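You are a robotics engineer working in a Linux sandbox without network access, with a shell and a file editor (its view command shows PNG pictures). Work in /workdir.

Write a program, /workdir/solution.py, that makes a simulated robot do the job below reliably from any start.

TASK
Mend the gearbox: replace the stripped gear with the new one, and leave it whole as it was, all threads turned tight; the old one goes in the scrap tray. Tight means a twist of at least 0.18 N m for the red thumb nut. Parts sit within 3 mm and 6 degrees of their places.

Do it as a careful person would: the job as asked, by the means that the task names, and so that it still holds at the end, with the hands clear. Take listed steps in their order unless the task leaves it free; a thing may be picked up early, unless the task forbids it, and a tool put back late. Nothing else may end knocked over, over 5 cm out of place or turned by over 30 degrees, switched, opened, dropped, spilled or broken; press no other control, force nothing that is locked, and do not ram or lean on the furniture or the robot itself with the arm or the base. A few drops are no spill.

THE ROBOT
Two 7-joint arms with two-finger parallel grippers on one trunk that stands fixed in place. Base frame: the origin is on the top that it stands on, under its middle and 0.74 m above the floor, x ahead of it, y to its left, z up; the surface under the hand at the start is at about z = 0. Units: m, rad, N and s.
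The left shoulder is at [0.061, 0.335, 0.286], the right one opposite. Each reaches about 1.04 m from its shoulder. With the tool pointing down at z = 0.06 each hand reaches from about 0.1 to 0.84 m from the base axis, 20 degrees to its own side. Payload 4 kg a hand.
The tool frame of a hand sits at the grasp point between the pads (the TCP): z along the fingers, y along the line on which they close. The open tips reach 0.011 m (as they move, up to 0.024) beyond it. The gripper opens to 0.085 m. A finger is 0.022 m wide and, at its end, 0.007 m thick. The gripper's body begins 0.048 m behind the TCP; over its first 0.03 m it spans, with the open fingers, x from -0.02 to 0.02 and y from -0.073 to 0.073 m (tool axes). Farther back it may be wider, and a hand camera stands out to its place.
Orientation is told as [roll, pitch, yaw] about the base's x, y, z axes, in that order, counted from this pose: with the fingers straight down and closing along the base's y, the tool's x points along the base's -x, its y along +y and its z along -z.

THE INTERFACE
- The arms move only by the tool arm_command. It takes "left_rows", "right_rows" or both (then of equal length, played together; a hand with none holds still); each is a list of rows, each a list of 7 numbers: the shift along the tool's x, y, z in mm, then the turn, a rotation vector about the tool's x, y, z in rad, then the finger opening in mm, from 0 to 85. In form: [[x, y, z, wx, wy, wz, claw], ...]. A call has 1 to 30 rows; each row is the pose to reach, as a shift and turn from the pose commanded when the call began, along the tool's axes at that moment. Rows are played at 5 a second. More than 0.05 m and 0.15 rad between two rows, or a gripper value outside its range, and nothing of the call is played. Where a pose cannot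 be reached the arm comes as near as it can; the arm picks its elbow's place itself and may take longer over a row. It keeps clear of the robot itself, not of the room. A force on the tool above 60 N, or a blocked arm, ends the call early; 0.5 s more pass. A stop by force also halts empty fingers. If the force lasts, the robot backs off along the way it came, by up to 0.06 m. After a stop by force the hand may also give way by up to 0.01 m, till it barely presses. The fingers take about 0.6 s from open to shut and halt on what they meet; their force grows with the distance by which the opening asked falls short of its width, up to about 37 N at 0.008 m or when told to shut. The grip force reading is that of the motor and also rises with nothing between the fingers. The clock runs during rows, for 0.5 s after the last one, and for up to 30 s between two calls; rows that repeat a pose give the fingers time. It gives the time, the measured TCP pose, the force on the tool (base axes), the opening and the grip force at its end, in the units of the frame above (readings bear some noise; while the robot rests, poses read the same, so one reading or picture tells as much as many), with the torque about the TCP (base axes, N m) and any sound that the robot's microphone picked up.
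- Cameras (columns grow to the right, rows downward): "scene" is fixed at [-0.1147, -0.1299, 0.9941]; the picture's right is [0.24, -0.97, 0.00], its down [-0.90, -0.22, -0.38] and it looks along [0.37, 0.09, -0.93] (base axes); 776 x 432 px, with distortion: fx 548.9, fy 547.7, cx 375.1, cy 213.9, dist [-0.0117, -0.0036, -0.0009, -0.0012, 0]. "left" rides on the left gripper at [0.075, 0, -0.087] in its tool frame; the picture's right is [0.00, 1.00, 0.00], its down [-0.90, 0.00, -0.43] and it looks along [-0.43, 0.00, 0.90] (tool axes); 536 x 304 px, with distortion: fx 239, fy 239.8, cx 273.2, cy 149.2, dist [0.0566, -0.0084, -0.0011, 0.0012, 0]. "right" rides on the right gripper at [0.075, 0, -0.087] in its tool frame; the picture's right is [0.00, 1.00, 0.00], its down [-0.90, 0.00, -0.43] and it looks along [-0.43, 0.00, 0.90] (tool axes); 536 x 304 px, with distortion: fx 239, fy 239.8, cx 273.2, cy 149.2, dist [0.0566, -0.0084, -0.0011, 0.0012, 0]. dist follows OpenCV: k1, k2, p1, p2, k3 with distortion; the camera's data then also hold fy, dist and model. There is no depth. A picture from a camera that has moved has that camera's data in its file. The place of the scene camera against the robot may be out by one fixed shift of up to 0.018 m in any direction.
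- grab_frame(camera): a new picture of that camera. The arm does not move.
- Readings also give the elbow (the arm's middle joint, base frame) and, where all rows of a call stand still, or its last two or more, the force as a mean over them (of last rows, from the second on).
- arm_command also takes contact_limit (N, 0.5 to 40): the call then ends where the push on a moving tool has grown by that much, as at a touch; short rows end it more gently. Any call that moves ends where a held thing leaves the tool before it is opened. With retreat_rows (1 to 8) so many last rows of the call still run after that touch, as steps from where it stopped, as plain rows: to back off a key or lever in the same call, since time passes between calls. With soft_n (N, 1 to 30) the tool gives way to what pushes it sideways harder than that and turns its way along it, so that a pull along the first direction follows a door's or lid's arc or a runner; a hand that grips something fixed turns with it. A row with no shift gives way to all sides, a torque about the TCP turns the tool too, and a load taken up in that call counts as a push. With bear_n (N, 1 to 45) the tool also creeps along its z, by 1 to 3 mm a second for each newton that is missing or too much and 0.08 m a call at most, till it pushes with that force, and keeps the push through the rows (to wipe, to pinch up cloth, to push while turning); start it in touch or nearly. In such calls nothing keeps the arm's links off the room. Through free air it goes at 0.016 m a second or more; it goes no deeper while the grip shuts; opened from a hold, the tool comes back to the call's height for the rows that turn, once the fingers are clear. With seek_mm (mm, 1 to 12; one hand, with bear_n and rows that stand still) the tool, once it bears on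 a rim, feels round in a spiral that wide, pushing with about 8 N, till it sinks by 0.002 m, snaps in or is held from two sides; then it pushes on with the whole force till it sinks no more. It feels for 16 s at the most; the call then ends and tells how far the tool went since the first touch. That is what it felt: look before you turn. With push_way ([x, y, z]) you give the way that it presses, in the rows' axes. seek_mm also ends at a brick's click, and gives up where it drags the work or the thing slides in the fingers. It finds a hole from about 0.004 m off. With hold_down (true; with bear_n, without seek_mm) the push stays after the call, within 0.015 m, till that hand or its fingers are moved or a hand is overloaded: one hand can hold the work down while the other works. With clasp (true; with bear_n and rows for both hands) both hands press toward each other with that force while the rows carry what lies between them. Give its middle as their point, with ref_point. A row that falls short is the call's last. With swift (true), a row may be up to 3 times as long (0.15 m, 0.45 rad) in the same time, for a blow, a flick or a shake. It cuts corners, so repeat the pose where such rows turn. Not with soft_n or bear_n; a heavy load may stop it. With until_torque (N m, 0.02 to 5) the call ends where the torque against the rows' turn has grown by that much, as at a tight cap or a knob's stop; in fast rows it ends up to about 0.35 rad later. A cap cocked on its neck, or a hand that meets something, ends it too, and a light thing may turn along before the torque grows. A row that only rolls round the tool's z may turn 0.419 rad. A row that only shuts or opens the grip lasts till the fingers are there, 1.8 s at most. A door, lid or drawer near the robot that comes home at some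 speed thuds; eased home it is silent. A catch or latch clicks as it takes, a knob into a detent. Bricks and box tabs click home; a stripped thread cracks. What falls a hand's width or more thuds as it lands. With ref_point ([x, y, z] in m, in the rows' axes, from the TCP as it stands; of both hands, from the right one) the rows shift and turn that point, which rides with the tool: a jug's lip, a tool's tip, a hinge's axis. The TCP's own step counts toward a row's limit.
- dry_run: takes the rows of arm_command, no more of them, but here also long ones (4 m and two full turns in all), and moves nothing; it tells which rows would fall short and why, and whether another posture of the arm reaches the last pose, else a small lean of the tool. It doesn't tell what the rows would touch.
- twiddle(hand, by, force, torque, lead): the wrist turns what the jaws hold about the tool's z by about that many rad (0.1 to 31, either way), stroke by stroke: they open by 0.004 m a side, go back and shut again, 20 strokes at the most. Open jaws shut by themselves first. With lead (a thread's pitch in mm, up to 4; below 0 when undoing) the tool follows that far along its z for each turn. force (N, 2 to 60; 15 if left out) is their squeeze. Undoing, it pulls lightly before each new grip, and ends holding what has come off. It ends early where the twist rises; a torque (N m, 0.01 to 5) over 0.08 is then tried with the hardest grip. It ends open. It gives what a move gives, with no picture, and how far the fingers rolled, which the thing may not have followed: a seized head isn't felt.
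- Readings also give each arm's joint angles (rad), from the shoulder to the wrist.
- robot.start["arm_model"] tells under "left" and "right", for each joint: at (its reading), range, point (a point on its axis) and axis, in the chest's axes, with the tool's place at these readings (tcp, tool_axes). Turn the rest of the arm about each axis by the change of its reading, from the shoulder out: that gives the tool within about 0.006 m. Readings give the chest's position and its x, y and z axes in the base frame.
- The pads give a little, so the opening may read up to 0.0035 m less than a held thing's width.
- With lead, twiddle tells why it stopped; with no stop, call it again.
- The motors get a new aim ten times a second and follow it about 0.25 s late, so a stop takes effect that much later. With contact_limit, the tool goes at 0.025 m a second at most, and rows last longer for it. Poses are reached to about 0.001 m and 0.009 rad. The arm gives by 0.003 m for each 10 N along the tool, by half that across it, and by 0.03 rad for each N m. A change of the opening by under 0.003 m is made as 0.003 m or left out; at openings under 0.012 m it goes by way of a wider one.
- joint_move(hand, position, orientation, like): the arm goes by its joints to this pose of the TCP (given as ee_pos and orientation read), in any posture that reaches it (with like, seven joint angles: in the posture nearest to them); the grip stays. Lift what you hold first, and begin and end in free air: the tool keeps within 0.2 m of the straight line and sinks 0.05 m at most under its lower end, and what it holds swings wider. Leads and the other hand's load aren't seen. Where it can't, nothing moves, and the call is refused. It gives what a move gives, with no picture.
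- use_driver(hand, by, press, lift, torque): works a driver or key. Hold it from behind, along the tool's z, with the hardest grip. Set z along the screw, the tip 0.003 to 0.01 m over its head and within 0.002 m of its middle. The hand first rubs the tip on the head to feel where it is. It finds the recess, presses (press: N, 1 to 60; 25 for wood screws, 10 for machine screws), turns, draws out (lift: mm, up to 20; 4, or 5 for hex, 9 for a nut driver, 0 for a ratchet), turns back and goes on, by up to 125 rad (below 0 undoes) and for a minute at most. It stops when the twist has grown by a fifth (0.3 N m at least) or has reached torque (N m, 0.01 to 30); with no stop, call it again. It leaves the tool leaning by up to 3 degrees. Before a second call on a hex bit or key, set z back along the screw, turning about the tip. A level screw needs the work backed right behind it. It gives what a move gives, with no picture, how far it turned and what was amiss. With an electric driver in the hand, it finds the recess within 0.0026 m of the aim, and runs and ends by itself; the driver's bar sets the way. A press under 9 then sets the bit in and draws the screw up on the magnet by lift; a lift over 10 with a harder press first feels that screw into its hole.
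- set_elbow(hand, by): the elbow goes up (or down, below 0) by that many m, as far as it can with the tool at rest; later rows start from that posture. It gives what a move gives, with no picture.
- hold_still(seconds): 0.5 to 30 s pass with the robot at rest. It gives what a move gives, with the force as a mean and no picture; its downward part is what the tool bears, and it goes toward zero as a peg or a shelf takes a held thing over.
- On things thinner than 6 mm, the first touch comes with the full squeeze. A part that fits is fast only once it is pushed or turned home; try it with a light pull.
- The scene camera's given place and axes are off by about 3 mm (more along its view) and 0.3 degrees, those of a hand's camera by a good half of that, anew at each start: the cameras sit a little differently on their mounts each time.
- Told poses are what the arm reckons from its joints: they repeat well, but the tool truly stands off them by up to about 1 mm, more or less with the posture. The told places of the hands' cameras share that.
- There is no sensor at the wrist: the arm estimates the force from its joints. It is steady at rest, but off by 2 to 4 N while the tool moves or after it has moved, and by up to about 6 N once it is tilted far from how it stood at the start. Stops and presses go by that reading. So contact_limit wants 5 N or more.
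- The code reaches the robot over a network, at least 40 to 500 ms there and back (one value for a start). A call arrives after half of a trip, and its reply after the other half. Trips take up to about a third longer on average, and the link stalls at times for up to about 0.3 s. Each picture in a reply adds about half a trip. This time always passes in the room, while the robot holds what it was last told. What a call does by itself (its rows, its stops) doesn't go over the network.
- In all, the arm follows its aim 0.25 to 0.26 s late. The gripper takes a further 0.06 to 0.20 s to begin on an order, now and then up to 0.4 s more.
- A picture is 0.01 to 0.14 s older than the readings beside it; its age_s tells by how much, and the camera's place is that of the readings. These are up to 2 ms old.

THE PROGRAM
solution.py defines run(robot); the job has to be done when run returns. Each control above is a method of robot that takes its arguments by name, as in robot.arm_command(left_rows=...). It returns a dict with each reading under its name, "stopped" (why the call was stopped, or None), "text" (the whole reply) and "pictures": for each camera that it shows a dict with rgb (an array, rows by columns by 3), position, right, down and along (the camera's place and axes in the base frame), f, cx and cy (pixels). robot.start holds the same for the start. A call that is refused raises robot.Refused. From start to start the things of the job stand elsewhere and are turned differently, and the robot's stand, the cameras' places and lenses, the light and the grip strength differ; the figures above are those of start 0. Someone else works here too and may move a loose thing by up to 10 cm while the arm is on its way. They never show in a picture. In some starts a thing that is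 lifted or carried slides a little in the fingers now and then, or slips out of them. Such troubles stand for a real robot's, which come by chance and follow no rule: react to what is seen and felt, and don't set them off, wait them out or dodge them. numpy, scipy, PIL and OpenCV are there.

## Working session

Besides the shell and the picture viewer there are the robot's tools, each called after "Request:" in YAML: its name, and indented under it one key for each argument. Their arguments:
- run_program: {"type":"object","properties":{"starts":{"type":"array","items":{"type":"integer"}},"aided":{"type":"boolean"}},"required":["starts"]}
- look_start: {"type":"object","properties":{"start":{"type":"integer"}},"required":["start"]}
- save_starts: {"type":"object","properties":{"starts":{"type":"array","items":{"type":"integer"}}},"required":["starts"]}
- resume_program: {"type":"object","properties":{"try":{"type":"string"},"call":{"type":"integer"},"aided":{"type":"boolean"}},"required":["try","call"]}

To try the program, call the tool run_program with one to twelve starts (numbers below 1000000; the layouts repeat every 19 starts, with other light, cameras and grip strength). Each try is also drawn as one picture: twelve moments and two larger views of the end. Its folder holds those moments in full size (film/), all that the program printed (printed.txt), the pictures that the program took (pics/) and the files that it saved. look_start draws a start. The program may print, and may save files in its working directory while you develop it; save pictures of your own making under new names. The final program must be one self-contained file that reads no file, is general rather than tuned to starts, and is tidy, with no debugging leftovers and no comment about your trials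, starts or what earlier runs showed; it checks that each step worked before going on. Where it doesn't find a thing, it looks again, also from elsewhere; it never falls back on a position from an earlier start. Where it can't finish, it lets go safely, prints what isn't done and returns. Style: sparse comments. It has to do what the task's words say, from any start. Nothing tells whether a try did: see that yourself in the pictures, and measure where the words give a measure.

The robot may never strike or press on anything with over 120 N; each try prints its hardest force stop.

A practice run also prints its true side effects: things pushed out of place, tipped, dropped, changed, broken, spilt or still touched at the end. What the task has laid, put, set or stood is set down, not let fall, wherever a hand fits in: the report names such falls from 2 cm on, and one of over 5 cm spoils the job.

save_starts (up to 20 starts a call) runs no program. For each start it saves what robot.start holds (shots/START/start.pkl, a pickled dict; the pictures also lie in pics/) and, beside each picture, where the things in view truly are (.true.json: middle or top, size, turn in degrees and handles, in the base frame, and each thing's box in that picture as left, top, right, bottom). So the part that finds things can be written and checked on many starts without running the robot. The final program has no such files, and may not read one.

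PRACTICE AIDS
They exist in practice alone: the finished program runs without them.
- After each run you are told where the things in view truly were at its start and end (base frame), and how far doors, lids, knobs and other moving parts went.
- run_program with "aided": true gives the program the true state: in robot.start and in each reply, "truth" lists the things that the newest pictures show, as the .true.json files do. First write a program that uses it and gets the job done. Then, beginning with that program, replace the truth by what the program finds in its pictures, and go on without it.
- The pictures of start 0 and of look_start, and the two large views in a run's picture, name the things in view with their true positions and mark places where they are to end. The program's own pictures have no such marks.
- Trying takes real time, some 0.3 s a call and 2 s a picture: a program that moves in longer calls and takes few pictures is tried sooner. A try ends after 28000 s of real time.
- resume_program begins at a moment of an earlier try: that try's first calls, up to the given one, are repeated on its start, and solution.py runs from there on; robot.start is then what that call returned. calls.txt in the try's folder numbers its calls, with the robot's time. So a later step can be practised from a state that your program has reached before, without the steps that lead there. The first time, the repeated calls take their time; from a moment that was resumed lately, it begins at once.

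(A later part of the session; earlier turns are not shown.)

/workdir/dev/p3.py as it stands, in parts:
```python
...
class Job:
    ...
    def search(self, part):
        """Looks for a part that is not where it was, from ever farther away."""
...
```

```bash
cd /workdir; cat dev/p2.py
```

```text
# ---------------------------------------------------------------- moving

def up(height):
    return np.array([0, 0, 0, height, 0])


def tool_axes(roll, pitch, yaw):
    return Rotation.from_euler('xyz', [roll, pitch, yaw]).as_matrix() @ np.diag([-1.0, 1.0, -1.0])


class Arm:
    """One arm. Rows count from the commanded pose, so that pose is tracked here."""

    def __init__(self, robot, side):
        self.robot, self.side = robot, side
        self.sign = 1 if side == 'left' else -1
        self.shoulder = np.array([0.06, 0.335 * self.sign])
        self.yaw = self.tilt = 0.0
        self.read(robot.start)
        self.claw = min(self.width, 0.085)
        self.aim, self.axes, self.doubt = self.at, self.at_axes, 1.0

    @property
    def pose(self):
        return np.array([*self.aim[:2], self.yaw, self.aim[2], self.tilt])

    def read(self, reply):
        self.at = np.array(reply[self.side + '_ee_pos'])
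        self.at_axes = tool_axes(*reply[self.side + '_orientation'])
        self.width = reply[self.side + '_gripper_width']

    def easy_yaw(self, xy):
        """The yaw at which the wrist is in the middle of its range."""
        offset = np.asarray(xy)[..., :2] - self.shoulder
        return np.arctan2(offset[..., 1], offset[..., 0]) + PI

    def reaches(self, poses):
        lean = WRIST * np.sin(poses[..., 4:5])
        wrist = poses[..., :2] + lean * np.stack([np.cos(poses[..., 2]), np.sin(poses[..., 2])], axis=-1)
        radius = np.linalg.norm(wrist - self.shoulder, axis=-1)
        return (radius > 0.255) & (radius < 0.7) & (abs(poses[..., 2] - self.easy_yaw(wrist)) < 2.45)

    def play(self, rows, gripping=False, **options):
        """Plays rows; tells whether they ran to their end. gripping: the hand is held by something fixed."""
        rows = np.array(rows, float)
        reply = self.robot.arm_command(**{self.side + '_rows': rows.tolist()}, **options)
        self.aim = self.aim + self.axes @ rows[-1, :3] / 1000
        self.axes = self.axes @ Rotation.from_rotvec(rows[-1, 3:6]).as_matrix()
        self.read(reply)
        short = not gripping and 'bear_n' not in options and np.linalg.norm(self.at - self.aim) > 0.005
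        if reply['stopped'] or short or 'bear_n' in options:
            trust, self.doubt = 1.0, 4.0
        elif gripping:
            trust = 0.0
        else:
            trust = self.doubt / (self.doubt + 1)
            self.doubt = trust + 0.06
        self.aim = self.aim + trust * (self.at - self.aim)
        error = Rotation.from_matrix(self.at_axes @ self.axes.T).as_rotvec()
        self.axes = Rotation.from_rotvec(trust * error).as_matrix() @ self.axes
        self.yaw += wrap(math.atan2(-self.axes[1, 0], -self.axes[0, 0]) - self.yaw)
        return not (reply['stopped'] or short)

    def path(self, poses, step):
        path = [self.pose]
        for pose in poses:
            gap = pose - path[-1]
            count = math.ceil(max(1, np.linalg.norm(gap[[0, 1, 3]]) / step, np.linalg.norm(gap[[2, 4]]) / 0.13))
            path += list(np.linspace(path[-1], pose, count + 1)[1:])
        return path[1:]

    def rows(self, path):
        return [[*(self.axes.T @ (pose[[0, 1, 3]] - self.aim) * 1000),
                 *Rotation.from_matrix(self.axes.T @ tool_axes(0, pose[4], pose[2])).as_rotvec(), self.claw * 1000]
                for pose in path]

    def move(self, *poses, step=0.035, **options):
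        path = self.path(poses, step)
        for first in range(0, len(path), 22):
            part = path[first:first + 22]
            done = self.play(self.rows(part), **options)
            self.tilt = part[-1][4] if done else round(math.asin(self.axes[2, 0]) / 0.065) * 0.065
            if not done:
                return False
        return True

    def can_follow(self, poses):
        path = self.path(poses, 0.04)
        path = [path[i] for i in np.unique(np.linspace(0, len(path) - 1, 24).round().astype(int))]
        rows = np.array(self.rows(path), float).tolist()
        return 'short' not in self.robot.dry_run(**{self.side + '_rows': rows})['text']

    def height(self, z):
        return self.pose + up(z - self.aim[2])

    def grip(self, claw, gripping=False):
        self.claw = claw
        self.play([[0, 0, 0, 0, 0, 0, claw * 1000]] * 2, gripping)

    def roll(self, angle, rate=0.4, lead=0.0, about=(0.0, 0.0), **options):
        """Turns about the tool's z (above 0: clockwise from above) through the point about, following a thread."""
        count = math.ceil(abs(angle) / rate)
        rows = [[0, 0, 0, 0, 0, 0, self.claw * 1000]]
        for turn in np.linspace(0, angle, count + 1)[1:]:
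            shift = np.array([*about, 0]) - Rotation.from_rotvec([0, 0, turn]).apply([*about, 0])
            rows.append([*(shift[:2] * 1000), lead * 1000 * turn / (2 * PI), 0, 0, turn, self.claw * 1000])
        return self.play(rows, **options)

    def lower(self, z, past=0.0, limit=8):
        """Goes straight down to z, or up to past beyond it, until it touches; tells how far over z it ended."""
        goal, stopped_at = self.height(z - past), []
        while not self.move(goal, step=0.003, contact_limit=limit):
            stopped_at.append(self.at[2])
            if self.at[2] < z + 0.0015 or len(stopped_at) > 5 or (
                    len(stopped_at) > 1 and stopped_at[-2] - stopped_at[-1] < 0.001):
                break
        return self.at[2] - z

    def press(self, force, **options):
        self.play([[0, 0, 0, 0, 0, 0, self.claw * 1000]] * 3, bear_n=force, **options)

    def comes_up(self):
        """A light pull on what is gripped: tells whether it is loose, and eases off again if it is not."""
        before = self.at[2]
        self.play([[0, 0, -mm, 0, 0, 0, self.claw * 1000] for mm in (2.5, 5, 5)], gripping=True)
        if self.at[2] - before > 0.0025:
            return True
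        self.play([[0, 0, 5, 0, 0, 0, self.claw * 1000]], gripping=True)
        return False

    def swing(self, x, y, yaw, z):
        """Goes high over the table to a pose, with the elbow up."""
        inward = self.aim[:2] - self.shoulder
        inward *= min(1, 0.4 / np.linalg.norm(inward))
        self.move(self.height(max(self.aim[2], 0.33)), np.array([*(self.shoulder + inward), self.yaw, z, 0]))
        easy = self.easy_yaw([x, y])
        like = [self.sign * (PI - easy), 0.2, 0, 1.5, 0, 1.45, self.sign * (easy - yaw)]
        try:
            self.read(self.robot.joint_move(hand=self.side, position=[x, y, z], orientation=[0, 0, yaw],
                                            like=[float(q) for q in like]))
            self.aim, self.axes, self.doubt = self.at, self.at_axes, 1.0
            self.yaw = yaw + wrap(math.atan2(-self.axes[1, 0], -self.axes[0, 0]) - yaw)
        except self.robot.Refused:
            self.move(np.array([x, y, yaw, z, 0]))
        if np.linalg.norm(self.at - [x, y, z]) > 0.03:
            raise Trouble(f'the {self.side} arm cannot get into position')


# ---------------------------------------------------------------- keeping clear

def slab(x0, x1, half_width, z, spacing=0.011):
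    counts = [math.ceil(size / spacing) + 1 for size in (x1 - x0, 2 * half_width)]
    return grid(np.linspace(x0, x1, counts[0]), np.linspace(-half_width, half_width, counts[1]), [z])


def hand_body(opening, tilt=0.0):
    """Points on the underside of the hand, from the TCP; the camera is on the -x side."""
    half = opening / 2
    points = np.concatenate([
        slab(-0.011, 0.011, half + 0.008, -TIP), slab(-0.012, 0.012, half + 0.018, 0.006),
        slab(-0.019, 0.019, half + 0.034, 0.017, 0.014), slab(-0.02, 0.02, 0.064 + opening / 9, 0.04, 0.014),
        slab(-0.095, -0.05, 0.022, 0.066, 0.015), slab(0.045, 0.065, 0.02, 0.1, 0.02),
        slab(-0.085, -0.05, 0.047, 0.14, 0.025), *[circle(0.047, z, count=12)[0] for z in (0.078, 0.18, 0.28)]])
    return Rotation.from_rotvec([0, tilt, 0]).apply(points)


def block(pose, length, width, height, x=0.0):
    corners = grid([x - length / 2, x + length / 2], [-width / 2, width / 2], [0])[[0, 1, 3, 2]]
    return placed(corners, pose)[0, :, :2], height


def post(xy, radius, height):
    return circle(radius, 0)[0][:, :2] + xy[:2], height


class Bench:
    """What stands on the table, as named lists of (outline, height)."""
    CELL, CORNER, CELLS = 0.002, np.array([-0.25, -0.65]), (460, 580)
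    MARGINS = (0.002, 0.005, 0.009, 0.014)

    def __init__(self):
        origin = np.zeros(3)
        self.blocks = {'robot': [post(origin, 0.046, 0.09), block(origin, 0.16, 0.056, 0.108),
                                 block(origin, 0.14, 0.05, 0.6, -0.04),
                                 *[post(np.array([0.06, y]), 0.05, 0.34) for y in (-0.331, 0.331)]]}

    def heights(self, margin, ignore):
        heights = np.zeros(self.CELLS, np.float32)
        blocks = [each for name, some in self.blocks.items() if name not in ignore for each in some]
        for outline, height in sorted(blocks, key=lambda each: each[1]):
            cv2.fillConvexPoly(heights, ((outline - self.CORNER) / self.CELL)[:, ::-1].round().astype(np.int32), height)
        size = 2 * round(margin / self.CELL) + 1
        return cv2.dilate(heights, cv2.getStructuringElement(cv2.MORPH_ELLIPSE, (size, size)))

    def floor(self, poses, body, margin, ignore=()):
        """The lowest TCP height at each pose at which the body keeps the margin."""
        heights, floors = self.heights(margin, ignore), []
        for some in np.array_split(poses[:, :3], len(poses) // 2000 + 1):
            cell = ((placed(body, some)[..., :2] - self.CORNER) / self.CELL).round().astype(np.int32)
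            under = heights[np.clip(cell[..., 0], 0, self.CELLS[0] - 1), np.clip(cell[..., 1], 0, self.CELLS[1] - 1)]
            floors.append((under - body[:, 2]).max(axis=1))
        return np.concatenate(floors)

    def room(self, poses, body, ignore=()):
        """The widest margin that the body keeps at each hand pose; 0 if it would touch."""
        return np.max([margin * (self.floor(poses, body, margin, ignore) <= poses[:, 3] + 1e-4)
                       for margin in self.MARGINS], axis=0)

    def route(self, arm, goal, body, ignore=()):
        """Hand poses from over the arm's pose to over the goal, as low as is safe."""
        start = arm.pose

        def legs(vias, count):
            share = np.linspace(0, 1, count)[None, :, None]
            vias = vias[:, None]
            return np.concatenate([start + (vias - start) * share, (vias + (goal - vias) * share)[:, 1:]], axis=1)

        def profile(paths):
            flat = paths.reshape(-1, 5)
            ends = np.minimum(*[np.linalg.norm(flat[:, :3] * [1, 1, 0.07] - end[:3] * [1, 1, 0.07], axis=1)
                                for end in (start, goal)]) < 0.02
            need = np.where(ends, self.floor(flat, body, 0.002, ignore), self.floor(flat, body, 0.012, ignore))
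            need = need.reshape(paths.shape[:2]) + 0.008
            need[:, 0], need[:, -1] = np.maximum(need[:, 0], start[3]), np.maximum(need[:, -1], goal[3])
            return np.minimum(np.maximum.accumulate(need, axis=1), np.maximum.accumulate(need[:, ::-1], axis=1)[:, ::-1])

        middle = (start + goal) / 2
        vias = middle[None]
        if np.linalg.norm(goal[:2] - start[:2]) > 0.015:
            tilt = max(start[4], goal[4], key=abs)
            others = grid(np.arange(0.05, 0.42, 0.035), np.arange(-0.3, 0.24, 0.035),
                          [start[2], middle[2], goal[2]], [0], [tilt])
            vias = np.concatenate([vias, others[arm.reaches(others)]])
        paths = legs(vias, 10)
        length = np.linalg.norm(np.diff(paths[..., :2], axis=1), axis=2).sum(axis=1)
        cost = length + 4 * profile(paths).mean(axis=1) + 0.5 * (~arm.reaches(paths)).sum(axis=1)
        cost[0] -= 0.03
        via = vias[[np.argmin(cost)]]
        longest = max(np.linalg.norm((via[0] - end)[:3] * [1, 1, 0.16]) for end in (start, goal))
        path = legs(via, math.ceil(longest / 0.018) + 1)
        heights = np.pad(profile(path)[0], 1, 'edge')
        path[0, :, 3] = np.max([heights[:-2], heights[1:-1], heights[2:]], axis=0)
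        return path[0]
```

```bash
cd /workdir; cat dev/p3.py; cat dev/wrap.py
```

```text
# ---------------------------------------------------------------- the job

class Part:
    """A loose part: its looks, its size, how it is gripped and where it stands."""

    def __init__(self, name, shape, sure, size, width, opening, grip_height, held_shape=None):
        self.name, self.shape, self.held_shape, self.sure = name, shape, held_shape or shape, sure
        self.length, self.breadth, self.height = size
        self.width, self.opening, self.grip_height = width, opening, grip_height
        self.round = self.length == self.breadth
        self.pose, self.base, self.fitted = np.zeros(3), 0.0, False

    def underside(self, grow=0.0):
        if self.round:
            return np.concatenate([circle(self.length / 2 + grow, 0, count=12)[0], circle(self.length / 5, 0, count=4)[0]])
        return slab(-self.length / 2 - grow, self.length / 2 + grow, self.breadth / 2 + grow, 0)

    def blocks(self):
        top = self.base + self.height
        return [post(self.pose, self.length / 2, top) if self.round else block(self.pose, self.length, self.breadth, top)]

    def offset(self, tilt=0.0, along=0.0):
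        """The middle of its underside as seen from the TCP, in the hand's level axes."""
        tip = self.grip_height - TIP + 0.011 * abs(math.sin(tilt))
        return np.array([along - TIP * math.sin(tilt), 0, -tip - TIP * math.cos(tilt)])


def hand_poses(places, base, offset, tilt):
    """Hand poses that put a part, held at offset, at the places (x, y, hand's yaw)."""
    places = np.atleast_2d(places)
    xy = placed(-offset[None], places)[:, 0, :2]
    return np.column_stack([xy, places[:, 2], np.full(len(xy), base - offset[2]), np.full(len(xy), tilt)])


class Job:
    SURVEY = [(0.2, 0.07, PI / 2), (0.2, -0.07, PI / 2), (0.2, -0.23, PI / 2)]
    SECOND_SURVEY = [(0.24, -0.2, 2.9), (0.24, 0.05, 2.9), (0.32, 0.14, 1.6), (0.26, 0.05, 0.3), (0.26, -0.2, 0.0)]

    def __init__(self, robot):
        self.robot, self.arm, self.bench = robot, Arm(robot, 'left'), Bench()
        self.mount, self.tint = np.zeros(6), None
        self.held, self.hold = None, np.zeros(3)
        self.nuts = [Part(name, nut_shape, 0.45, (0.026, 0.026, NUT_HEIGHT), 0.0256, 0.038, 0.0278)
                     for name in ('first nut', 'second nut')]
        self.cover = Part('cover', cover_shape, 0.45, (0.158, 0.055, COVER_HEIGHT), 0.0547, 0.07, 0.0305)
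        gear = (0.036, 0.036, GEAR_HEIGHT), 0.015, 0.028, 0.0355, bore_shape
        self.new_gear = Part('new gear', gear_shape, 0.95, *gear)
        self.old_gear = Part('stripped gear', old_gear_shape, 0.7, *gear)

    # ---- looking

    def look(self):
        return View(self.robot.grab_frame(camera='left')['pictures']['left'], self.mount, self.tint)

    def survey(self, places):
        self.arm.claw = 0.085 if self.held is None else self.arm.claw
        self.go(self.arm.height(0.33))
        views = []
        for place in places:
            self.arm.move(np.array([*place, 0.33, 0]))
            views.append(self.look())
        return views

    def note(self, part, pose, base, fitted=False):
        part.pose, part.base, part.fitted = np.array(pose[:3], float), base, fitted
        self.bench.blocks[part.name] = part.blocks()

    def note_tray(self, pose):
        self.tray = pose
        self.bench.blocks['tray'] = [block(pose, 0.11, 0.09, 0.023)]

    def open_table(self, part):
        """A test for places where the part could be standing, clear of all else."""
        def test(poses):
            return self.bench.floor(poses, np.zeros((1, 3)), 0.008, (part.name, 'kept free')) <= 0
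        return test

    def find_things(self):
        self.arm.move(self.arm.height(max(self.arm.aim[2], 0.33)))
        Arm(self.robot, 'right').swing(0.22, -0.7, 1.6, 0.4)
        self.arm.swing(0.2, 0.06, PI / 2, 0.38)
        pictures = []
        for places in (self.SURVEY, self.SECOND_SURVEY):
            pictures += [view.picture for view in self.survey(places)]
            missing = self.read_survey(pictures)
            if not missing:
                return
        raise Trouble(f'the {missing} is not to be seen')

    def read_survey(self, pictures):
        """Finds the things of the job in the pictures; gives the name of one that is missing."""
        views = [View(picture) for picture in pictures]
        self.box, score = fit(views, box_shape(), [0.2, -0.05, PI / 2], (0.15, 0.22), PI / 2, 0.009, 0.001)
        if score < 0.35:
            return 'gearbox'
        self.tint = table_tint(views, rectangle(0.23, 0.115, 0), self.box)
        self.views = views = [View(picture, tint=self.tint) for picture in pictures]
        self.bench.blocks['gearbox'] = [block(self.box, 0.196, 0.08, 0.06)]
        foot, score = fit(views, leaflet_shape(), [0.35, -0.05, 0], (0.2, 0.3), 0.6, 0.018, 0.002)
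        if score > 0.45:
            self.bench.blocks['leaflet'] = [
                block(foot, LEAFLET_DEPTH - k * LEAFLET_LEAN + 0.004, LEAFLET_WIDTH + 0.012,
                      (k + 0.04) * LEAFLET_HEIGHT + 0.004, (LEAFLET_DEPTH + k * LEAFLET_LEAN - 0.004) / 2)
                for k in np.arange(0, 1, 0.04)]
        tray, score = fit(views, tray_shape(), [0.18, -0.05, 0], (0.26, 0.38), PI / 2, 0.012, 0.002)
        if score < 0.4:
            return 'scrap tray'
        self.note_tray(tray)
        gear, score = fit(views, gear_shape(0), [0.2, -0.03, 0], (0.25, 0.35), 0, 0.003, 0.001,
                          self.open_table(self.new_gear))
        if score < self.new_gear.sure:
            return 'new gear'
        self.note(self.new_gear, gear, 0.0)
        return None

    def measure_gearbox(self):
        """Sights both nuts from close by, which also tells how the camera sits on the hand."""
        places = placed(np.array([[STUD, 0, 0], [-STUD, 0, 0]]), self.box)[0, :, :2]
        yaw = self.box[2] + PI * round((self.arm.easy_yaw(self.box) - 0.5 - self.box[2]) / PI)
        places = places[np.argsort(-places @ heading(yaw))]
        easy = self.arm.easy_yaw(places[0])
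        self.arm.claw, sightings = 0.05, []
        for xy, turn, z, seen in [(self.box, yaw, 0.17, (0, 1)), (places[1], yaw, 0.1, (1,)), (self.box, yaw, 0.1, (1,)),
                                  *[(places[0], easy + turn, 0.1, (0,)) for turn in (1.5, 0, -1.5)]]:
            self.travel(np.array([*xy[:2], turn, z, 0]))
            view = self.look()
            for k in seen:
                pose, score = fit([view], nut_shape(NUT_SEAT), [*places[k], 0], 0.012)
                if score > self.nuts[k].sure:
                    sightings.append((view.picture, k, pose[:2]))
        if len(sightings) < 5:
            raise Trouble('the nuts are not to be seen on the gearbox')
        self.mount, self.studs = calibrate(sightings, places)
        along = self.studs[0] - self.studs[1]
        self.box = np.array([*self.studs.mean(axis=0), yaw + wrap(math.atan2(along[1], along[0]) - yaw)])
        self.bench.blocks['gearbox'] = [block(self.box, 0.196, 0.08, 0.005), block(self.box, 0.16, 0.06, 0.013)]
        self.bench.blocks['studs'] = [post(stud, 0.008, 0.054) for stud in self.studs]
        self.bench.blocks['gears'] = [block(self.box, 0.102, 0.046, 0.037)]
        self.note(self.cover, self.box, COVER_SEAT, fitted=True)
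        for nut, stud in zip(self.nuts, self.studs):
            self.note(nut, [*stud, 0], NUT_SEAT, fitted=True)

    def sight(self, part):
        """Looks for the part about where it was last known to be."""
        pose, score = fit([self.look()], part.shape(part.base), part.pose, 0.02, 0 if part.round else 0.3, 0.002,
                          allowed=self.open_table(part) if part.base == 0 else None)
        if score > part.sure:
            self.note(part, pose, part.base)
        return score > part.sure

    def search(self, part):
        """Looks for a part that is not where it was, from ever farther away."""
        for places in (self.SURVEY, self.SECOND_SURVEY):
            views = self.survey(places)
            pose, score = fit(views, part.shape(0), [0.2, -0.03, part.pose[2]], (0.25, 0.35),
                              0 if part.round else PI / 2, 0.003 if part.round else 0.006, 0.001, self.open_table(part))
            if score > 0.7 * part.sure:
                return self.note(part, pose, 0.0)
        raise Trouble(f'the {part.name} is not to be seen')

    # ---- handling

    def body(self, opening, tilt):
        hand = hand_body(opening, tilt)
        return hand if self.held is None else np.concatenate([hand, self.held.underside() + self.hold - [0, 0, SAG]])

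    def check_hold(self):
        if self.held and self.arm.width < self.held.width - 0.004:
            raise Mishap(f'the {self.held.name} slipped out')

    def go(self, *poses, **options):
        done = self.arm.move(*poses, **options)
        self.check_hold()
        if not done:
            raise Mishap('the hand did not get where it was sent')

    def way_to(self, goal):
        opening = max(self.arm.claw, self.arm.width)
        body = np.concatenate([self.body(opening, tilt) for tilt in {self.arm.tilt, goal[4]}])
        return self.bench.route(self.arm, goal, body, ('kept free',))

    def travel(self, goal):
        path = self.way_to(goal)
        if path[0, 3] - self.arm.aim[2] > 0.002:
            self.go(path[0], step=0.01 if self.held else 0.03)
        self.go(*path)
        if path[-1, 3] - goal[3] > 0.001:
            self.go(goal, step=0.02)

    def best(self, poses, cost, what):
        """The cheapest of the hand poses that the arm can get to."""
        tried = []
        for i in np.argsort(cost):
            if len(tried) > 25 or not np.isfinite(cost[i]):
                break
            if all(np.linalg.norm((poses[i] - pose) * [15, 15, 1, 0, 3]) > 0.25 for pose in tried):
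                if self.arm.can_follow([*self.way_to(poses[i]), poses[i]]):
                    return i
                tried.append(poses[i])
        raise Trouble(f'there is no room to {what}')

    def choose_grip(self, part, yaw=None):
        """A hand pose for gripping the part where it stands, and the part's offset in that grip."""
        easy = self.arm.easy_yaw(part.pose)
        ignore = (part.name, 'kept free', *(('gears', 'studs') if part.fitted else ()))
        if not part.round:
            yaws, slides = part.pose[2] + np.array([-2 * PI, 0, 2 * PI]), (0, 0.006, 0.012, 0.018)
        elif part.fitted:
            yaws, slides = self.box[2] + np.arange(-0.6, 0.61, 0.1), (0,)
        else:
            yaws, slides = easy + np.arange(-2.6, 2.61, 0.13), (0,)
        poses, offsets, cost = [], [], []
        for tilt in (0,) if part.fitted else (0, -0.13, 0.13, -0.26, 0.26, -0.39, 0.39, -0.52, 0.52):
            for slide in slides:
                offset = part.offset(tilt, slide)
                some = hand_poses(grid(part.pose[:1], part.pose[1:2], yaws), part.base, offset, tilt)
                room = self.bench.room(some, hand_body(part.opening, tilt), ignore)
                price = (0.15 * abs(some[:, 2] - (easy if yaw is None else yaw)) + 10 * slide - 60 * room
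                         + (room == 0) * 5 + (tilt != 0) * 0.7 + abs(tilt))
                poses.append(some)
                offsets += [offset] * len(some)
                cost.append(np.where(self.arm.reaches(some), price, np.inf))
        poses = np.concatenate(poses)
        i = self.best(poses, np.concatenate(cost), f'grip the {part.name}')
        return poses[i], offsets[i]

    def pick(self, part, yaw=None):
        arm = self.arm
        for _ in range(6):
            arm.claw = part.opening
            pose, offset = self.choose_grip(part, yaw)
            self.travel(pose + up(0.045))
            if not part.fitted:
                expected = part.pose
                if not self.sight(part):
                    self.search(part)
                    continue
                if np.linalg.norm((part.pose - expected) * [1, 1, 0.07]) > 0.008:
                    continue
                turn = pose[2] if part.round else pose[2] + wrap(part.pose[2] - pose[2])
                pose = hand_poses([*part.pose[:2], turn], part.base, offset, pose[4])[0]
            self.go(pose + up(0.018))
            if arm.lower(pose[3], limit=10) < 0.003:
                arm.grip(0, gripping=part.fitted)
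                if abs(arm.width - part.width) < 0.0025:
                    self.held, self.hold = part, offset
                    del self.bench.blocks[part.name]
                    return
                arm.grip(part.opening)
            self.go(pose + up(0.03))
        raise Trouble(f'the {part.name} cannot be gripped')

    def pick_upright(self, part, yaw=None):
        """Grips the part with the fingers straight down, moving it first if there is no room for that."""
        self.pick(part, yaw)
        for _ in range(2):
            if self.arm.tilt:
                self.put_aside(part)
                self.pick(part, yaw)
        if self.arm.tilt:
            raise Trouble(f'the {part.name} cannot be gripped from above')

    def bare(self, points, places):
        """Whether the table was seen to be empty under the points at each place."""
        seen = np.nan_to_num([view.sample('table', placed(points, places)) for view in self.views]).max(axis=0)
        return (seen > 0.4).mean(axis=1) > 0.95

    def free_place(self, part, offset, tilt):
        """A place (x, y, hand's yaw) on the table for the part, with room for the hand to take it again."""
        places = grid(np.arange(0.1, 0.43, 0.015), np.arange(-0.34, 0.27, 0.015), np.arange(0, 4.3, PI / 12))
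        strain = abs(places[:, 2] - self.arm.easy_yaw(places))
        upright = hand_poses(places, 0, part.offset(), 0)
        keep = (strain < 1.2) & self.arm.reaches(upright) & self.arm.reaches(hand_poses(places, 0, offset, tilt))
        keep &= np.linalg.norm(places[:, :2] - self.arm.shoulder, axis=1) > 0.27
        keep &= self.bench.floor(places, part.underside(), 0.012) <= 0
        places, strain = places[keep], strain[keep]
        poses = hand_poses(places, 0, offset, tilt)
        room = np.minimum(self.bench.room(poses, hand_body(part.opening, tilt)),
                          self.bench.room(upright[keep], hand_body(part.opening)))
        cost = (np.linalg.norm(places[:, :2] - self.box[:2], axis=1) + 0.03 * strain - 20 * room
                + 0.3 * ~self.bare(part.underside(0.005), places))
        return places[self.best(poses, np.where(room > 0.004, cost, np.inf), f'put the {part.name} down')]

    def let_go(self, place, base, fitted=False):
        part, self.held = self.held, None
        self.arm.grip(part.opening)
        self.note(part, place, base, fitted)
        self.go(self.arm.height(base + part.height + TIP + 0.012), step=0.01)

    def put_down(self, place, base):
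        pose = hand_poses(place, base, self.hold, self.arm.tilt)[0]
        self.travel(pose + up(0.016))
        left = self.arm.lower(pose[3], past=0.006, limit=6)
        self.check_hold()
< truncated lines 297-309 >
... 0], -arm.at_axes[0, 0])])
        guess = [*placed(self.hold[None], hand)[0, 0, :2], hand[2]]
        pose, score = fit([self.look()], part.held_shape(arm.at[2] + self.hold[2]), guess, 0.009, 0, 0.001)
        if score > 0.25:
            if np.linalg.norm(pose[:2] - guess[:2]) > 0.0025:
                raise Mishap(f'the {part.name} has slid in the fingers')
            self.hold = np.array([(pose - hand)[:2] @ heading(hand[2]), 0, self.hold[2]])
        seated = hand_poses(place, base, self.hold, 0)[0]
        self.go(seated + up(gap))
        return seated

    def slide_on(self, seated, slack):
        """Lowers the held part over its pin or studs till within slack of the seated height."""
        arm = self.arm
        if arm.lower(seated[3], past=0.003) > slack:
            self.check_hold()
            arm.press(8, seek_mm=3)
        self.check_hold()
        if arm.at[2] - seated[3] > slack:
            raise Mishap(f'the {self.held.name} does not go on')

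    def check_seat(self, part, top):
        """Feels with the shut fingers that the fitted part stands no higher than it should."""
        self.arm.grip(0)
        self.go(np.array([*part.pose[:2], self.arm.yaw, self.arm.aim[2], 0]))
        proud = self.arm.lower(top + TIP, past=0.004, limit=6)
        self.arm.move(self.arm.pose + up(0.015), step=0.008)
        if proud > 0.0018:
            self.note(part, part.pose, part.base + proud, fitted=True)
            raise Mishap(f'the {part.name} stands proud')

    def insist(self, part, step):
        """Runs a step, and after a mishap gets hold of the part afresh and runs it again."""
        for attempt in range(12):
            try:
                if attempt:
                    self.recover(part)
                return step()
            except Mishap as mishap:
                print(f'{mishap}; trying again')
        raise Trouble(f'the {part.name} keeps going wrong')

    def recover(self, part):
        if self.held and self.arm.width > part.width - 0.004:
            self.go(self.arm.pose + up(0.02), step=0.005)
            self.put_aside(part)
        elif self.held:
            self.held = None
            self.search(part)

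    # ---- the threads

    def stroke_start(self, stud, z, turn):
        return np.array([*stud, self.arm.easy_yaw(stud) - 0.2 + turn, z, 0])

    def unscrew(self, nut, stud):
        arm, z = self.arm, NUT_SEAT + nut.grip_height
        arm.claw = nut.opening
        self.travel(self.stroke_start(stud, z + 0.022, -1.5))
        if arm.lower(z, limit=10) > 0.003:
            raise Mishap('the fingers do not get round the nut')
        for stroke in range(1, 30):
            arm.grip(0, gripping=True)
            if abs(arm.width - nut.width) > 0.003:
                raise Trouble(f'the {nut.name} is not where it was seen')
            arm.roll(-3.0, lead=PITCH, gripping=True)
            if stroke > 8 and arm.comes_up():
                self.held, self.hold = nut, nut.offset()
                del self.bench.blocks[nut.name]
                return
            arm.claw = nut.opening
            arm.roll(3.0)
            self.go(self.stroke_start(stud, z + PITCH * min(stroke * 3.0 / (2 * PI), THREAD_TURNS), -1.5))
        raise Trouble(f'the {nut.name} does not come off')

    def start_nut(self, nut, stud):
        arm, mouth = self.arm, NUT_SEAT + THREAD_TURNS * PITCH
        start = self.stroke_start(stud, 0, 1.0)
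        self.pick_upright(nut)
        self.slide_on(self.hold_over(start[:3], mouth, 0.008), 0.0018)
        yaw = arm.yaw
        arm.press(5)
        arm.roll(2.4, rate=0.2 if abs(self.hold[0]) < 0.0001 else 0.14, about=(-self.hold[0], 0), bear_n=4)
        if arm.comes_up():
            raise Mishap(f'the {nut.name} does not take the thread')
        self.held = None
        arm.grip(nut.opening)
        return yaw - arm.yaw

    def tighten(self, nut, stud, turned):
        arm, stops = self.arm, 0
        while stops < 3:
            turns = turned / (2 * PI)
            if turns > THREAD_TURNS + 3:
                break
            z = NUT_SEAT + nut.grip_height + PITCH * max(THREAD_TURNS - turns, 0)
            start = self.stroke_start(stud, z, 1.5)
            arm.claw = nut.opening
            arm.roll(arm.yaw - start[2])
            self.go(start)
            running = turns < THREAD_TURNS - 1
            arm.grip(nut.width - 0.005 if running else 0, gripping=True)
            if abs(arm.width - nut.width) > 0.003:
                raise Trouble(f'the {nut.name} has left its stud')
            ran = arm.roll(3.0 if running else 2.8, 0.4 if running else 0.1, PITCH, gripping=True,
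                           until_torque=0.35 if turns < THREAD_TURNS + 0.5 else 0.26)
            step = start[2] - arm.yaw
            turned += step
            stops = 0 if ran else stops + 1 if step < 1.2 else 1
        self.held = nut
        self.let_go([*stud, 0], NUT_SEAT, fitted=True)
        if turned < (THREAD_TURNS - 0.7) * 2 * PI:
            raise Trouble(f'the {nut.name} binds before it is down')

    # ---- the steps

    def take_nuts_off(self):
        self.cover_place = self.free_place(self.cover, self.cover.offset(0, 0.009), 0)
        self.bench.blocks['kept free'] = [block(self.cover_place, 0.16, 0.09, 0.031)]
        for nut, stud in zip(self.nuts, self.studs):
            def step():
                self.unscrew(nut, stud) if nut.fitted else self.pick(nut)
                self.go(self.arm.pose + up(0.008), step=0.004)
                self.put_aside(nut)
            self.insist(nut, step)
        del self.bench.blocks['kept free']

    def take_cover_off(self):
        def step():
            self.pick(self.cover)
            self.go(self.arm.pose + up(0.03), step=0.004)
            self.put_aside(self.cover)
        self.insist(self.cover, step)

    def find_pin(self):
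        self.arm.claw = self.old_gear.opening
        self.travel(np.array([*(self.box[:2] + 0.02 * heading(self.box[2])), self.box[2], 0.1, 0]))
        sides = np.array([[*(self.box[:2] + s * IDLER * heading(self.box[2])), 0] for s in (1, -1)])
        scores = likeness(self.look(), self.old_gear.shape(GEAR_SEAT)[:2], sides, 0.002)
        if scores.max() < 0.25:
            raise Trouble('the stripped gear is not to be seen')
        self.pin = sides[np.argmax(scores), :2]
        self.note(self.old_gear, [*self.pin, 0], GEAR_SEAT, fitted=True)

    def sight_tray(self):
        pose, score = fit([self.look()], tray_shape(), self.tray, 0.12, PI / 2, 0.008, 0.001)
        if score > 0.5:
            self.note_tray(pose)
        return score > 0.5

    def tray_place(self):
        spots = placed(grid([-0.02, -0.01, 0, 0.01, 0.02], [-0.012, 0, 0.012], [0]), self.tray)[0, :, :2]
        easy = self.arm.easy_yaw(self.tray)
        places = np.array([[*spot, easy + turn] for spot in spots for turn in np.arange(-2.3, 2.31, 0.23)])
        poses = hand_poses(places, TRAY_FLOOR, self.hold, self.arm.tilt)
        room = self.bench.room(poses, hand_body(self.old_gear.opening, self.arm.tilt), ('tray',))
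        cost = 10 * np.linalg.norm(places[:, :2] - self.tray[:2], axis=1) + 0.1 * abs(places[:, 2] - easy) - 60 * room
        cost = np.where(self.arm.reaches(poses), cost + 5 * (room == 0), np.inf)
        return places[self.best(poses, cost, 'reach the tray')]

    def scrap_old_gear(self):
        gear = self.old_gear

        def step():
            self.pick(gear, self.box[2])
            self.go(self.arm.pose + up(0.028), step=0.004)
            for _ in range(4):
                place, expected = self.tray_place(), self.tray
                self.travel(hand_poses(place, 0.06, self.hold, self.arm.tilt)[0])
                if not self.sight_tray():
                    raise Trouble('the scrap tray is not to be seen')
                if np.linalg.norm(self.tray[:2] - expected[:2]) < 0.008:
                    break
            self.go(hand_poses(place, TRAY_FLOOR + 0.016, self.hold, self.arm.tilt)[0], step=0.02)
            left = self.arm.lower(TRAY_FLOOR - self.hold[2], past=0.006, limit=6)
            self.check_hold()
            if left > 0.012:
                raise Mishap('something is in the way in the tray')
            self.let_go(place, TRAY_FLOOR)
        self.find_pin()
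        self.insist(gear, step)

    def fit_new_gear(self):
        gear, arm = self.new_gear, self.arm

        def step():
            self.pick_upright(gear)
            yaws = self.box[2] + np.arange(-0.6, 0.61, 0.05)
            poses = hand_poses(grid(self.pin[:1], self.pin[1:], yaws), GEAR_SEAT, self.hold, 0)
            room = self.bench.room(poses, hand_body(gear.opening), ('gears', 'studs'))
            room = np.convolve(room, np.ones(5) / 5, 'same')
            yaw = yaws[np.argmax(room - 0.002 * abs(yaws - self.box[2]))]
            seated = self.hold_over([*self.pin, yaw], GEAR_SEAT, 0.026)
            self.slide_on(seated, 0.011)
            for turn in (0.08, -0.16, 0.22, -0.28, 0.28, -0.28, 0.28, -0.28):
                if arm.at[2] - seated[3] < 0.0015:
                    break
                arm.roll(turn, 0.025, about=(-self.hold[0], 0), bear_n=5)
            else:
                raise Mishap('the teeth do not mesh')
            self.let_go([*self.pin, 0], GEAR_SEAT, fitted=True)
            self.check_seat(gear, PIN_TOP)
        self.insist(gear, step)

    def put_cover_on(self):
        def step():
            self.pick_upright(self.cover)
            self.slide_on(self.hold_over(self.box, COVER_SEAT, 0.044), 0.002)
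            self.let_go(self.box, COVER_SEAT, fitted=True)
            self.check_seat(self.cover, COVER_SEAT + COVER_HEIGHT)
        self.insist(self.cover, step)

    def put_nuts_on(self):
        for nut, stud in zip(self.nuts, self.studs):
            self.tighten(nut, stud, self.insist(nut, lambda: self.start_nut(nut, stud)))

    def stand_back(self):
        """Sets down whatever is held, and raises the hand clear."""
        if self.held and self.arm.width > self.held.width - 0.004:
            try:
                self.put_aside(self.held)
            except (Mishap, Trouble):
                self.arm.lower(-self.hold[2], past=0.006)
        self.held = None
        self.arm.grip(min(max(self.arm.width + 0.012, self.arm.claw), 0.085))
        self.arm.move(self.arm.height(max(self.arm.aim[2], 0.33)))
        self.arm.move(np.array([0.24, 0.06, 2.0, 0.35, 0]))


def run(robot):
    job = Job(robot)
    steps = [('finding the parts', job.find_things), ('measuring the gearbox', job.measure_gearbox),
             ('taking the nuts off', job.take_nuts_off), ('taking the cover off', job.take_cover_off),
             ('putting the stripped gear in the tray', job.scrap_old_gear), ('fitting the new gear', job.fit_new_gear),
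             ('putting the cover on', job.put_cover_on), ('tightening the nuts', job.put_nuts_on)]
    try:
        while steps:
            steps[0][1]()
            steps.pop(0)
        print('The gearbox is mended.')
    except (Mishap, Trouble, robot.Refused) as error:
        print(f'Stopped: {error}. Not done: {", ".join(name for name, _ in steps)}.')
    job.stand_back()


# ---- development logging only
import time as _time, pickle as _pickle
np.set_printoptions(suppress=True, precision=4, linewidth=220)
_LOG = open('log.txt', 'w')
_S = {'t': 0, 'truth': [], 'n': 0, 'elbow': -1, 'reply': None}
def _log(*a):
    print('[%d %.0f]' % (_S['n'], _S['t']), *a, file=_LOG, flush=True)
def _truth(*keys):
    return [(t['name'][:7], t['centre'], t.get('yaw'), t.get('tilt')) for t in _S['truth'] if 'centre' in t and any(k in t['name'] for k in keys)]
class _Robot:
    def __init__(s, r): s._r = r; s.start = r.start; s.Refused = r.Refused
    def __getattr__(s, name):
        f = getattr(s._r, name)
        def g(**kw):
            _S['n'] += 1
            try: d = f(**kw)
            except s.Refused as e:
                _log('REFUSED', name, e); raise
            if 'time_s' in d: _S['t'] = d['time_s']
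            if name == 'grab_frame': _S['truth'] = d.get('truth', [])
            if name == 'dry_run' and 'every row' not in d['text']: _log('dry:', d['text'][:200].replace('\n', ' | '))
            if 'left_elbow' in d: _S['elbow'] = max(_S['elbow'], d['left_elbow'][1]); _S['reply'] = d
            if name == 'arm_command':
                ex = ' | '.join(l for l in d['text'].split('\n') if not l.startswith(('right_', 'chest', 'left_', 'time_s', 'truth', 'head', 'left joints', 'right joints')))
                opts = {k: v for k, v in kw.items() if not k.endswith('rows')}
                if ex or opts: _log('  cmd', opts, d['left_ee_pos'], d['left_orientation'][2], 'f', d['left_contact_force'], 'tz', d['left_ft_torque'][2], 'w', d['left_gripper_width'], ex[:130])
            return d
        return g
def _wrap(cls, name, show=None):
    f = getattr(cls, name)
    def g(self, *a, **k):
        t = _time.process_time()
        r = f(self, *a, **k)
        _log(name, *[getattr(x, 'name', x) for x in a if not callable(x) and np.size(x) < 8], '->', r if np.size(r) < 8 else '', show(self) if show else '', 'cpu %.1f' % (_time.process_time() - t))
        return r
    setattr(cls, name, g)
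_fit = fit
def fit(views, shape, guess, span, *a, **k):
    p, s = _fit(views, shape, guess, span, *a, **k)
    near = [(n, np.round((p[:2] - c[:2]) * 1000, 1).tolist(), c[2], y, tl) for n, c, y, tl in _truth('gear', 'nut', 'tray') if np.linalg.norm(p[:2] - c[:2]) < 0.009]
    _log('  fit', shape[0][0], 'z %.4f' % shape[0][2][0, 2], p, 'score %.2f' % s, 'moved', np.round((p - guess)[:2] * 1000, 1), near)
    return p, s
for _n in ('free_place', 'tray_place', 'put_down', 'search', 'unscrew', 'start_nut', 'slide_on', 'recover', 'find_pin'):
    _wrap(Job, _n)
_wrap(Job, 'measure_gearbox', lambda j: (j.mount * 1000, j.studs.ravel(), j.box))
_wrap(Job, 'pick', lambda j: (j.arm.pose, j.arm.width))
_wrap(Job, 'hold_over', lambda j: j.hold)
def _after(j):
    if 'truth' in j.robot.start: j.look(); return _truth('nut', 'new', 'cover', 'stripped')
_wrap(Job, 'tighten', _after)
_wrap(Job, 'let_go', _after)
_wrap(Arm, 'comes_up')
_wrap(Arm, 'lower')
_rec = Job.recover
def _rec2(self, part):
    if 'truth' in self.robot.start:
        d = self.robot.grab_frame(camera='scene'); a = _truth('nut', 'new', 'cover', 'stripped'); self.look()
        _log('RECOVER', part.name, 'w', self.arm.width, self.arm.at, 'scene', a, 'hand', [t for t in _truth('nut', 'new', 'cover', 'stripped') if t not in a])
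    _rec(self, part)
Job.recover = _rec2
_way = Job.travel
def _travel(self, goal):
    _S['top'] = 0; _way(self, goal); _log('travel', goal, 'top %.3f' % _S['top'], 'elbow', _S['reply']['left_elbow'])
Job.travel = _travel
_go = Job.go
def _go2(self, *poses, **k):
    _S['top'] = max([_S.get('top', 0)] + [p[3] for p in poses]); _go(self, *poses, **k)
Job.go = _go2
_run = run
def run(robot):
    _run(_Robot(robot))
    print('elbow y max', _S['elbow'], 'cpu %.0f' % _time.process_time())
```

```bash
cd /workdir; sed -n 290,315p dev/p3.py; cat dev/m1.py; cat dev/c.sh dev/s.sh dev/tight.py dev/pic.py; ls runs | tail -30
```

```text
        self.go(self.arm.height(base + part.height + TIP + 0.012), step=0.01)

    def put_down(self, place, base):
        pose = hand_poses(place, base, self.hold, self.arm.tilt)[0]
        self.travel(pose + up(0.016))
        left = self.arm.lower(pose[3], past=0.006, limit=6)
        self.check_hold()
        if left > 0.012:
            self.bench.blocks.setdefault('unknown', []).append(post(place, 0.03, base + left))
            raise Mishap(f'something is in the way of the {self.held.name}')
        self.let_go(place, base)

    def put_aside(self, part, place=None):
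        self.put_down(self.free_place(part, self.hold, self.arm.tilt) if place is None else place, 0.0)

    def hold_over(self, place, base, gap):
        """Brings the held part to gap over its seat, by how it is seen to lie in the fingers; gives the seated pose."""
        part, arm = self.held, self.arm
        self.travel(hand_poses(place, base + gap + 0.006, self.hold, 0)[0])
        hand = np.array([*arm.at[:2], math.atan2(-arm.at_axes[1, 0], -arm.at_axes[0, 0])])
        guess = [*placed(self.hold[None], hand)[0, 0, :2], hand[2]]
        pose, score = fit([self.look()], part.held_shape(arm.at[2] + self.hold[2]), guess, 0.009, 0, 0.001)
        if score > 0.25:
            if np.linalg.norm(pose[:2] - guess[:2]) > 0.0025:
                raise Mishap(f'the {part.name} has slid in the fingers')
            self.hold = np.array([(pose - hand)[:2] @ heading(hand[2]), 0, self.hold[2]])
def run(robot):
    arm = Arm(robot, 'left'); arm.yaw = 2.8; arm.claw = 0.038
    def nuts(): return sorted([(t['centre'], t['yaw']) for t in robot.grab_frame(camera='left')['truth'] if 'nut' in t['name'] and t['centre'][2] > 0.04], key=lambda t: -t[0][1])[0][1]
    R = {}
    class W:
        def arm_command(s, **k):
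            R['d'] = d = robot.arm_command(**k)
            if 'sound' in d['text'] or 'crack' in d['text']: print([l for l in d['text'].split('\n') if 'sound' in l or 'crack' in l])
            return d
    arm.robot = W()
    arm.play([[0, 0, 0, 0, 0, 0, 38]]); arm.move(arm.height(0.11))
    y = -0.027
    arm.move(np.array([0.19, y, 3.0, 0.11, 0])); arm.move(np.array([0.19, y, 3.0, 0.095, 0])); print('first', nuts())
    def stroke(a, rate, **k):
        arm.claw = 0.038; arm.roll(arm.yaw - 3.0 - 1e-3); arm.move(np.array([0.19, y, 3.0, 0.0708, 0]), step=0.005); arm.grip(0, True); a0 = nuts()
        ran = arm.roll(a, rate, gripping=True, **k); a1 = nuts(); g = R['d']['left_grip_force']; tz = R['d']['left_ft_torque'][2]; arm.grip(0.038)
        print(a, rate, k, ran, 'rolled %.2f' % (3.0 - arm.yaw), 'nut', a0, a1, nuts(), 'tz', tz, 'grip', g)
    stroke(1.2, 0.05)
    for i in range(3): stroke(2.8, 0.1, until_torque=0.3)
    stroke(1.2, 0.05); stroke(1.2, 0.05)
    for i in range(8): stroke(1.4, 0.05)
#!/bin/bash
# part-related lines: c.sh run pattern
grep -v "comes_up\|travel\|put_down\|until_torque" $1/log.txt | python3 -c "
import sys,re
key=sys.argv[1]
for l in sys.stdin:
    l=l.replace('np.float64','').replace('stopped in row','STOP').rstrip()
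    l=re.sub(r\"\('(?!%s)[a-z ]+', [^)]*\),? ?\"%key,'',l)
    l=re.sub(r'\(left hand\).*','',l); l=re.sub(r' cpu [0-9.]+','',l)
    print(l[:190])
" "$2" | awk -F'[][ ]' -v a=$3 -v b=$4 '$2>=a && $2<=b'
#!/bin/bash
# short view of a run's log
grep -v "cmd {" $1/log.txt | grep -v "comes_up -> False\|put_down\|travel" | sed "s/np.float64//g; s/\[('new gea.*//" | cut -c1-${2:-170}
import sys,re,glob
for run in sys.argv[1:]:
    out=[]; eng=None
    for l in open(run+'/log.txt'):
        if 'fit red z 0.07' in l:
            m=re.search(r"\('red thu', \[[^\]]*\], [\d.]+, (-?[\d.]+)",l); eng=float(m.group(1)) if m else None; seq=[]; start=None
        if 'start_nut' in l: turned=float(l.split('->')[1].split()[0])
        if 'until_torque' in l:
            yaw=float(l.split(']')[2].split()[0]); seq.append((yaw,'stopped' in l,l.split(': ')[1][:4]))
        if '] tighten' in l:
            stud=[float(x) for x in re.findall(r'-?\d+\.\d+',l.split('->')[0])][:2]
            fin=[(float(m[3]),m[2]) for m in re.findall(r"\('red thu', \[(-?[\d.]+), (-?[\d.]+), ([\d.]+)\], (-?[\d.]+)",l) if abs(float(m[0])-stud[0])+abs(float(m[1])-stud[1])<0.004]
            y0=seq[0][0]+3.0
            st=' '.join(('%.2f'%((y0-y)%6.283))+('S' if s else '') for y,s,_ in seq[10:])
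            out.append('past %4s | %s'%(int((eng-fin[0][0]+180)%360-180) if fin and eng is not None else '?',st))
    print(run[-8:], ' || '.join(out))
import sys,glob,re
# picture file of call number n in a run
def pic(run,n):
    calls=[l.split() for l in open(run+'/calls.txt')]
    g=[int(c[0]) for c in calls if c and c[-1]=='grab_frame']
    fs=sorted([f for f in glob.glob(run+'/pics/*.png') if not f.split('/')[-1].startswith('000')],key=lambda f:int(f.split('/')[-1].split('_')[0]))
    return fs[g.index(n)]
if __name__=='__main__':
    print(' '.join(pic('runs/'+a.split(':')[0],int(a.split(':')[1])) for a in sys.argv[1:]))
017_start27
017_start28
017_start29
017_start33
017_start34
017_start35
017_start36
018_start0
019_start0
020_start1
020_start14
020_start3
020_start5
020_start7
020_start8
021_start10
021_start11
021_start12
021_start13
021_start15
021_start16
021_start17
021_start18
021_start2
021_start4
021_start6
021_start9
022_start13
023_start13
024_start13
```

```bash
cd /workdir; for r in 020_start8 021_start6; do echo == $r; n=$(grep -n "left the tool" runs/$r/log.txt | head -1 | cut -d: -f1); sed -n "$((n-7)),$((n+4))p" runs/$r/log.txt | sed 's/np.float64//g' | cut -c1-330; done; grep -l "left the tool" runs/*/log.txt; grep -c RECOVER runs/02[01]*/log.txt
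```

```text
== 020_start8
[133 310] comes_up -> False  cpu 0.0
[139 322] comes_up -> False  cpu 0.0
[145 334] comes_up -> False  cpu 0.0
[151 346] comes_up -> False  cpu 0.0
[156 357] comes_up -> True  cpu 0.0
[156 357] unscrew second nut [ 0.1397 -0.1131] -> None  cpu 0.8
[158 359] free_place second nut [ 0.      0.     -0.0278] 0.0 -> [ 0.22   -0.085   1.8326]  cpu 0.4
[159 363]   cmd {} [0.2157, -0.0927, 0.0487] 1.96 f [1.7, -0.4, 0.9] tz 0.16 w 0.0 stopped in row 13 (left hand): the held thing left the tool; the commanded pose is now the measured one
[166 373]   fit red z 0.0150 [ 0.206 -0.092  0.   ] score 1.86 moved [  6. -62.] [('red thu', [0.0, 2.0], 0.008, -74.0, 0)]
[166 373] search second nut -> None  cpu 2.3
[166 373] recover second nut -> None  cpu 2.3
[169 383] travel [ 0.206  -0.092   2.9403  0.0728  0.    ] top 0.330 elbow [0.021, 0.0468, 0.5951]
== 021_start6
[259 519] free_place cover [ 0.      0.     -0.0305] 0.0 -> [ 0.1    -0.205   2.3562]  cpu 0.6
[261 531] travel [ 0.1    -0.205   2.3562  0.0465  0.    ] top 0.099 elbow [0.028, 0.0181, 0.566]
[262 532]   cmd {'contact_limit': 6} [0.0994, -0.2048, 0.0438] 2.353 f [-1.1, -1.1, 0.1] tz 0.13 w 0.0548 stopped in row 4 (left hand): the force on the tool changed by as much as was asked; the commanded pose now lies on the row's line
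[263 534]   cmd {'contact_limit': 6} [0.1001, -0.2055, 0.0438] 2.353 f [0.0, -1.5, -0.7] tz 0.05 w 0.0548 stopped in row 3 (left hand): the force on the tool changed by as much as was asked; the commanded pose now lies on the row's line
[263 534] lower 0.0305 -> 0.0133  cpu 0.0
[265 534] RECOVER cover w 0.0548 [ 0.1001 -0.2055  0.0438] scene [('new gea', [0.19, -0.084, 0.024], 25.0, 0), ('gearbox', [0.099, -0.205, 0.016], -45.0, 0), ('red thu', [0.28, -0.1, 0.008], -74.0, 0)] hand []
[267 536] free_place cover [ 0.      0.     -0.0305] 0.0 -> [0.34  0.17  2.618]  cpu 0.6
[269 544]   cmd {} [0.2986, 0.1565, 0.0811] 2.618 f [-1.8, -2.0, -0.1] tz 0.06 w 0.0143 stopped in row 6 (left hand): the held thing left the tool; the commanded pose is now the measured one
[271 544] RECOVER cover w 0.0143 [0.2986 0.1565 0.0811] scene [('new gea', [0.19, -0.084, 0.024], 25.0, 0), ('gearbox', [0.29, 0.148, 0.016], -19.0, 0), ('red thu', [0.28, -0.1, 0.008], -74.0, 0), ('strippe', [0.247, -0.284, 0.014], -68.0, 0)] hand []
[278 555]   fit dark z 0.0310 [0.302  0.1427 2.8164] score 0.52 moved [102.  172.7] []
[278 555] search cover -> None  cpu 17.2
[278 555] recover cover -> None  cpu 17.2
runs/018_start0/log.txt
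runs/020_start8/log.txt
runs/021_start6/log.txt
runs/020_start1/log.txt:0
runs/020_start14/log.txt:0
runs/020_start3/log.txt:0
runs/020_start5/log.txt:0
runs/020_start7/log.txt:0
runs/020_start8/log.txt:0
runs/021_start10/log.txt:0
runs/021_start11/log.txt:5
runs/021_start12/log.txt:11
runs/021_start13/log.txt:0
runs/021_start15/log.txt:0
runs/021_start16/log.txt:0
runs/021_start17/log.txt:0
runs/021_start18/log.txt:0
runs/021_start2/log.txt:0
runs/021_start4/log.txt:1
runs/021_start6/log.txt:7
runs/021_start9/log.txt:0
```

```bash
cd /workdir; for r in runs/02[01]*; do echo "$r $(grep -h 'fit' $r/log.txt | python3 -c "
import sys,re
out=[]
for l in sys.stdin:
    m=re.search(r'^\[(\d+).*fit (\w+) z ([\d.]+).*score ([-\d.]+) moved \[\s*([-\d.]+)\s+([-\d.]+)',l)
    if m and int(m[1])>40 and abs(float(m[5]))+abs(float(m[6]))>9: out.append('%s:%s z%s s%s (%s,%s)'%m.groups())
print(' | '.join(out)[:420])
")"; done; grep -h "elbow" runs/021_start12/log.txt | awk '{print $(NF-1)}' | sort -n | tail -3; head -30 runs/021_start12/calls.txt
```

```text
runs/020_start1 
runs/020_start14 212:dark z0.0310 s0.15 (-24.4,-17.3) | 219:dark z0.0310 s1.26 (-6.7,152.7)
runs/020_start3 
runs/020_start5 
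runs/020_start7 
runs/020_start8 166:red z0.0150 s1.86 (6.,-62.)
runs/021_start10 
runs/021_start11 195:yellow z0.0220 s0.83 (-7.1,2.7) | 242:dark z0.0928 s0.21 (4.3,-7.2)
runs/021_start12 
runs/021_start13 
runs/021_start15 
runs/021_start16 
runs/021_start17 
runs/021_start18 232:dark z0.0310 s0.07 (18.1,5.8) | 239:dark z0.0310 s1.40 (85.3,-229.3)
runs/021_start2 
runs/021_start4 231:dark z0.0310 s0.19 (-13.1,6.6) | 238:dark z0.0310 s1.20 (94.7,-31.3)
runs/021_start6 228:dark z0.0930 s0.20 (4.,-6.1) | 278:dark z0.0310 s0.52 (102.,172.7) | 290:dark z0.0930 s0.48 (-0.8,10.9) | 303:dark z0.0310 s0.89 (-12.,7.3)
runs/021_start9 
0.198,
0.1981,
0.199,
1 1.3 s arm_command
2 2.6 s arm_command
3 11.8 s joint_move
4 12.9 s arm_command
5 19.4 s joint_move
6 20.5 s arm_command
7 21.4 s arm_command
8 21.5 s grab_frame
9 23.4 s arm_command
10 23.6 s grab_frame
11 25.6 s arm_command
12 25.8 s grab_frame
13 37.3 s arm_command
14 37.5 s grab_frame
15 40.0 s arm_command
16 40.2 s grab_frame
17 42.3 s arm_command
18 42.5 s grab_frame
19 47.1 s arm_command
20 47.3 s grab_frame
21 51.0 s arm_command
22 51.2 s grab_frame
23 56.6 s arm_command
24 59.9 s arm_command
25 60.1 s grab_frame
26 61.3 s dry_run
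27 62.6 s arm_command
28 64.9 s arm_command
29 66.4 s arm_command
30 69.4 s arm_command
```

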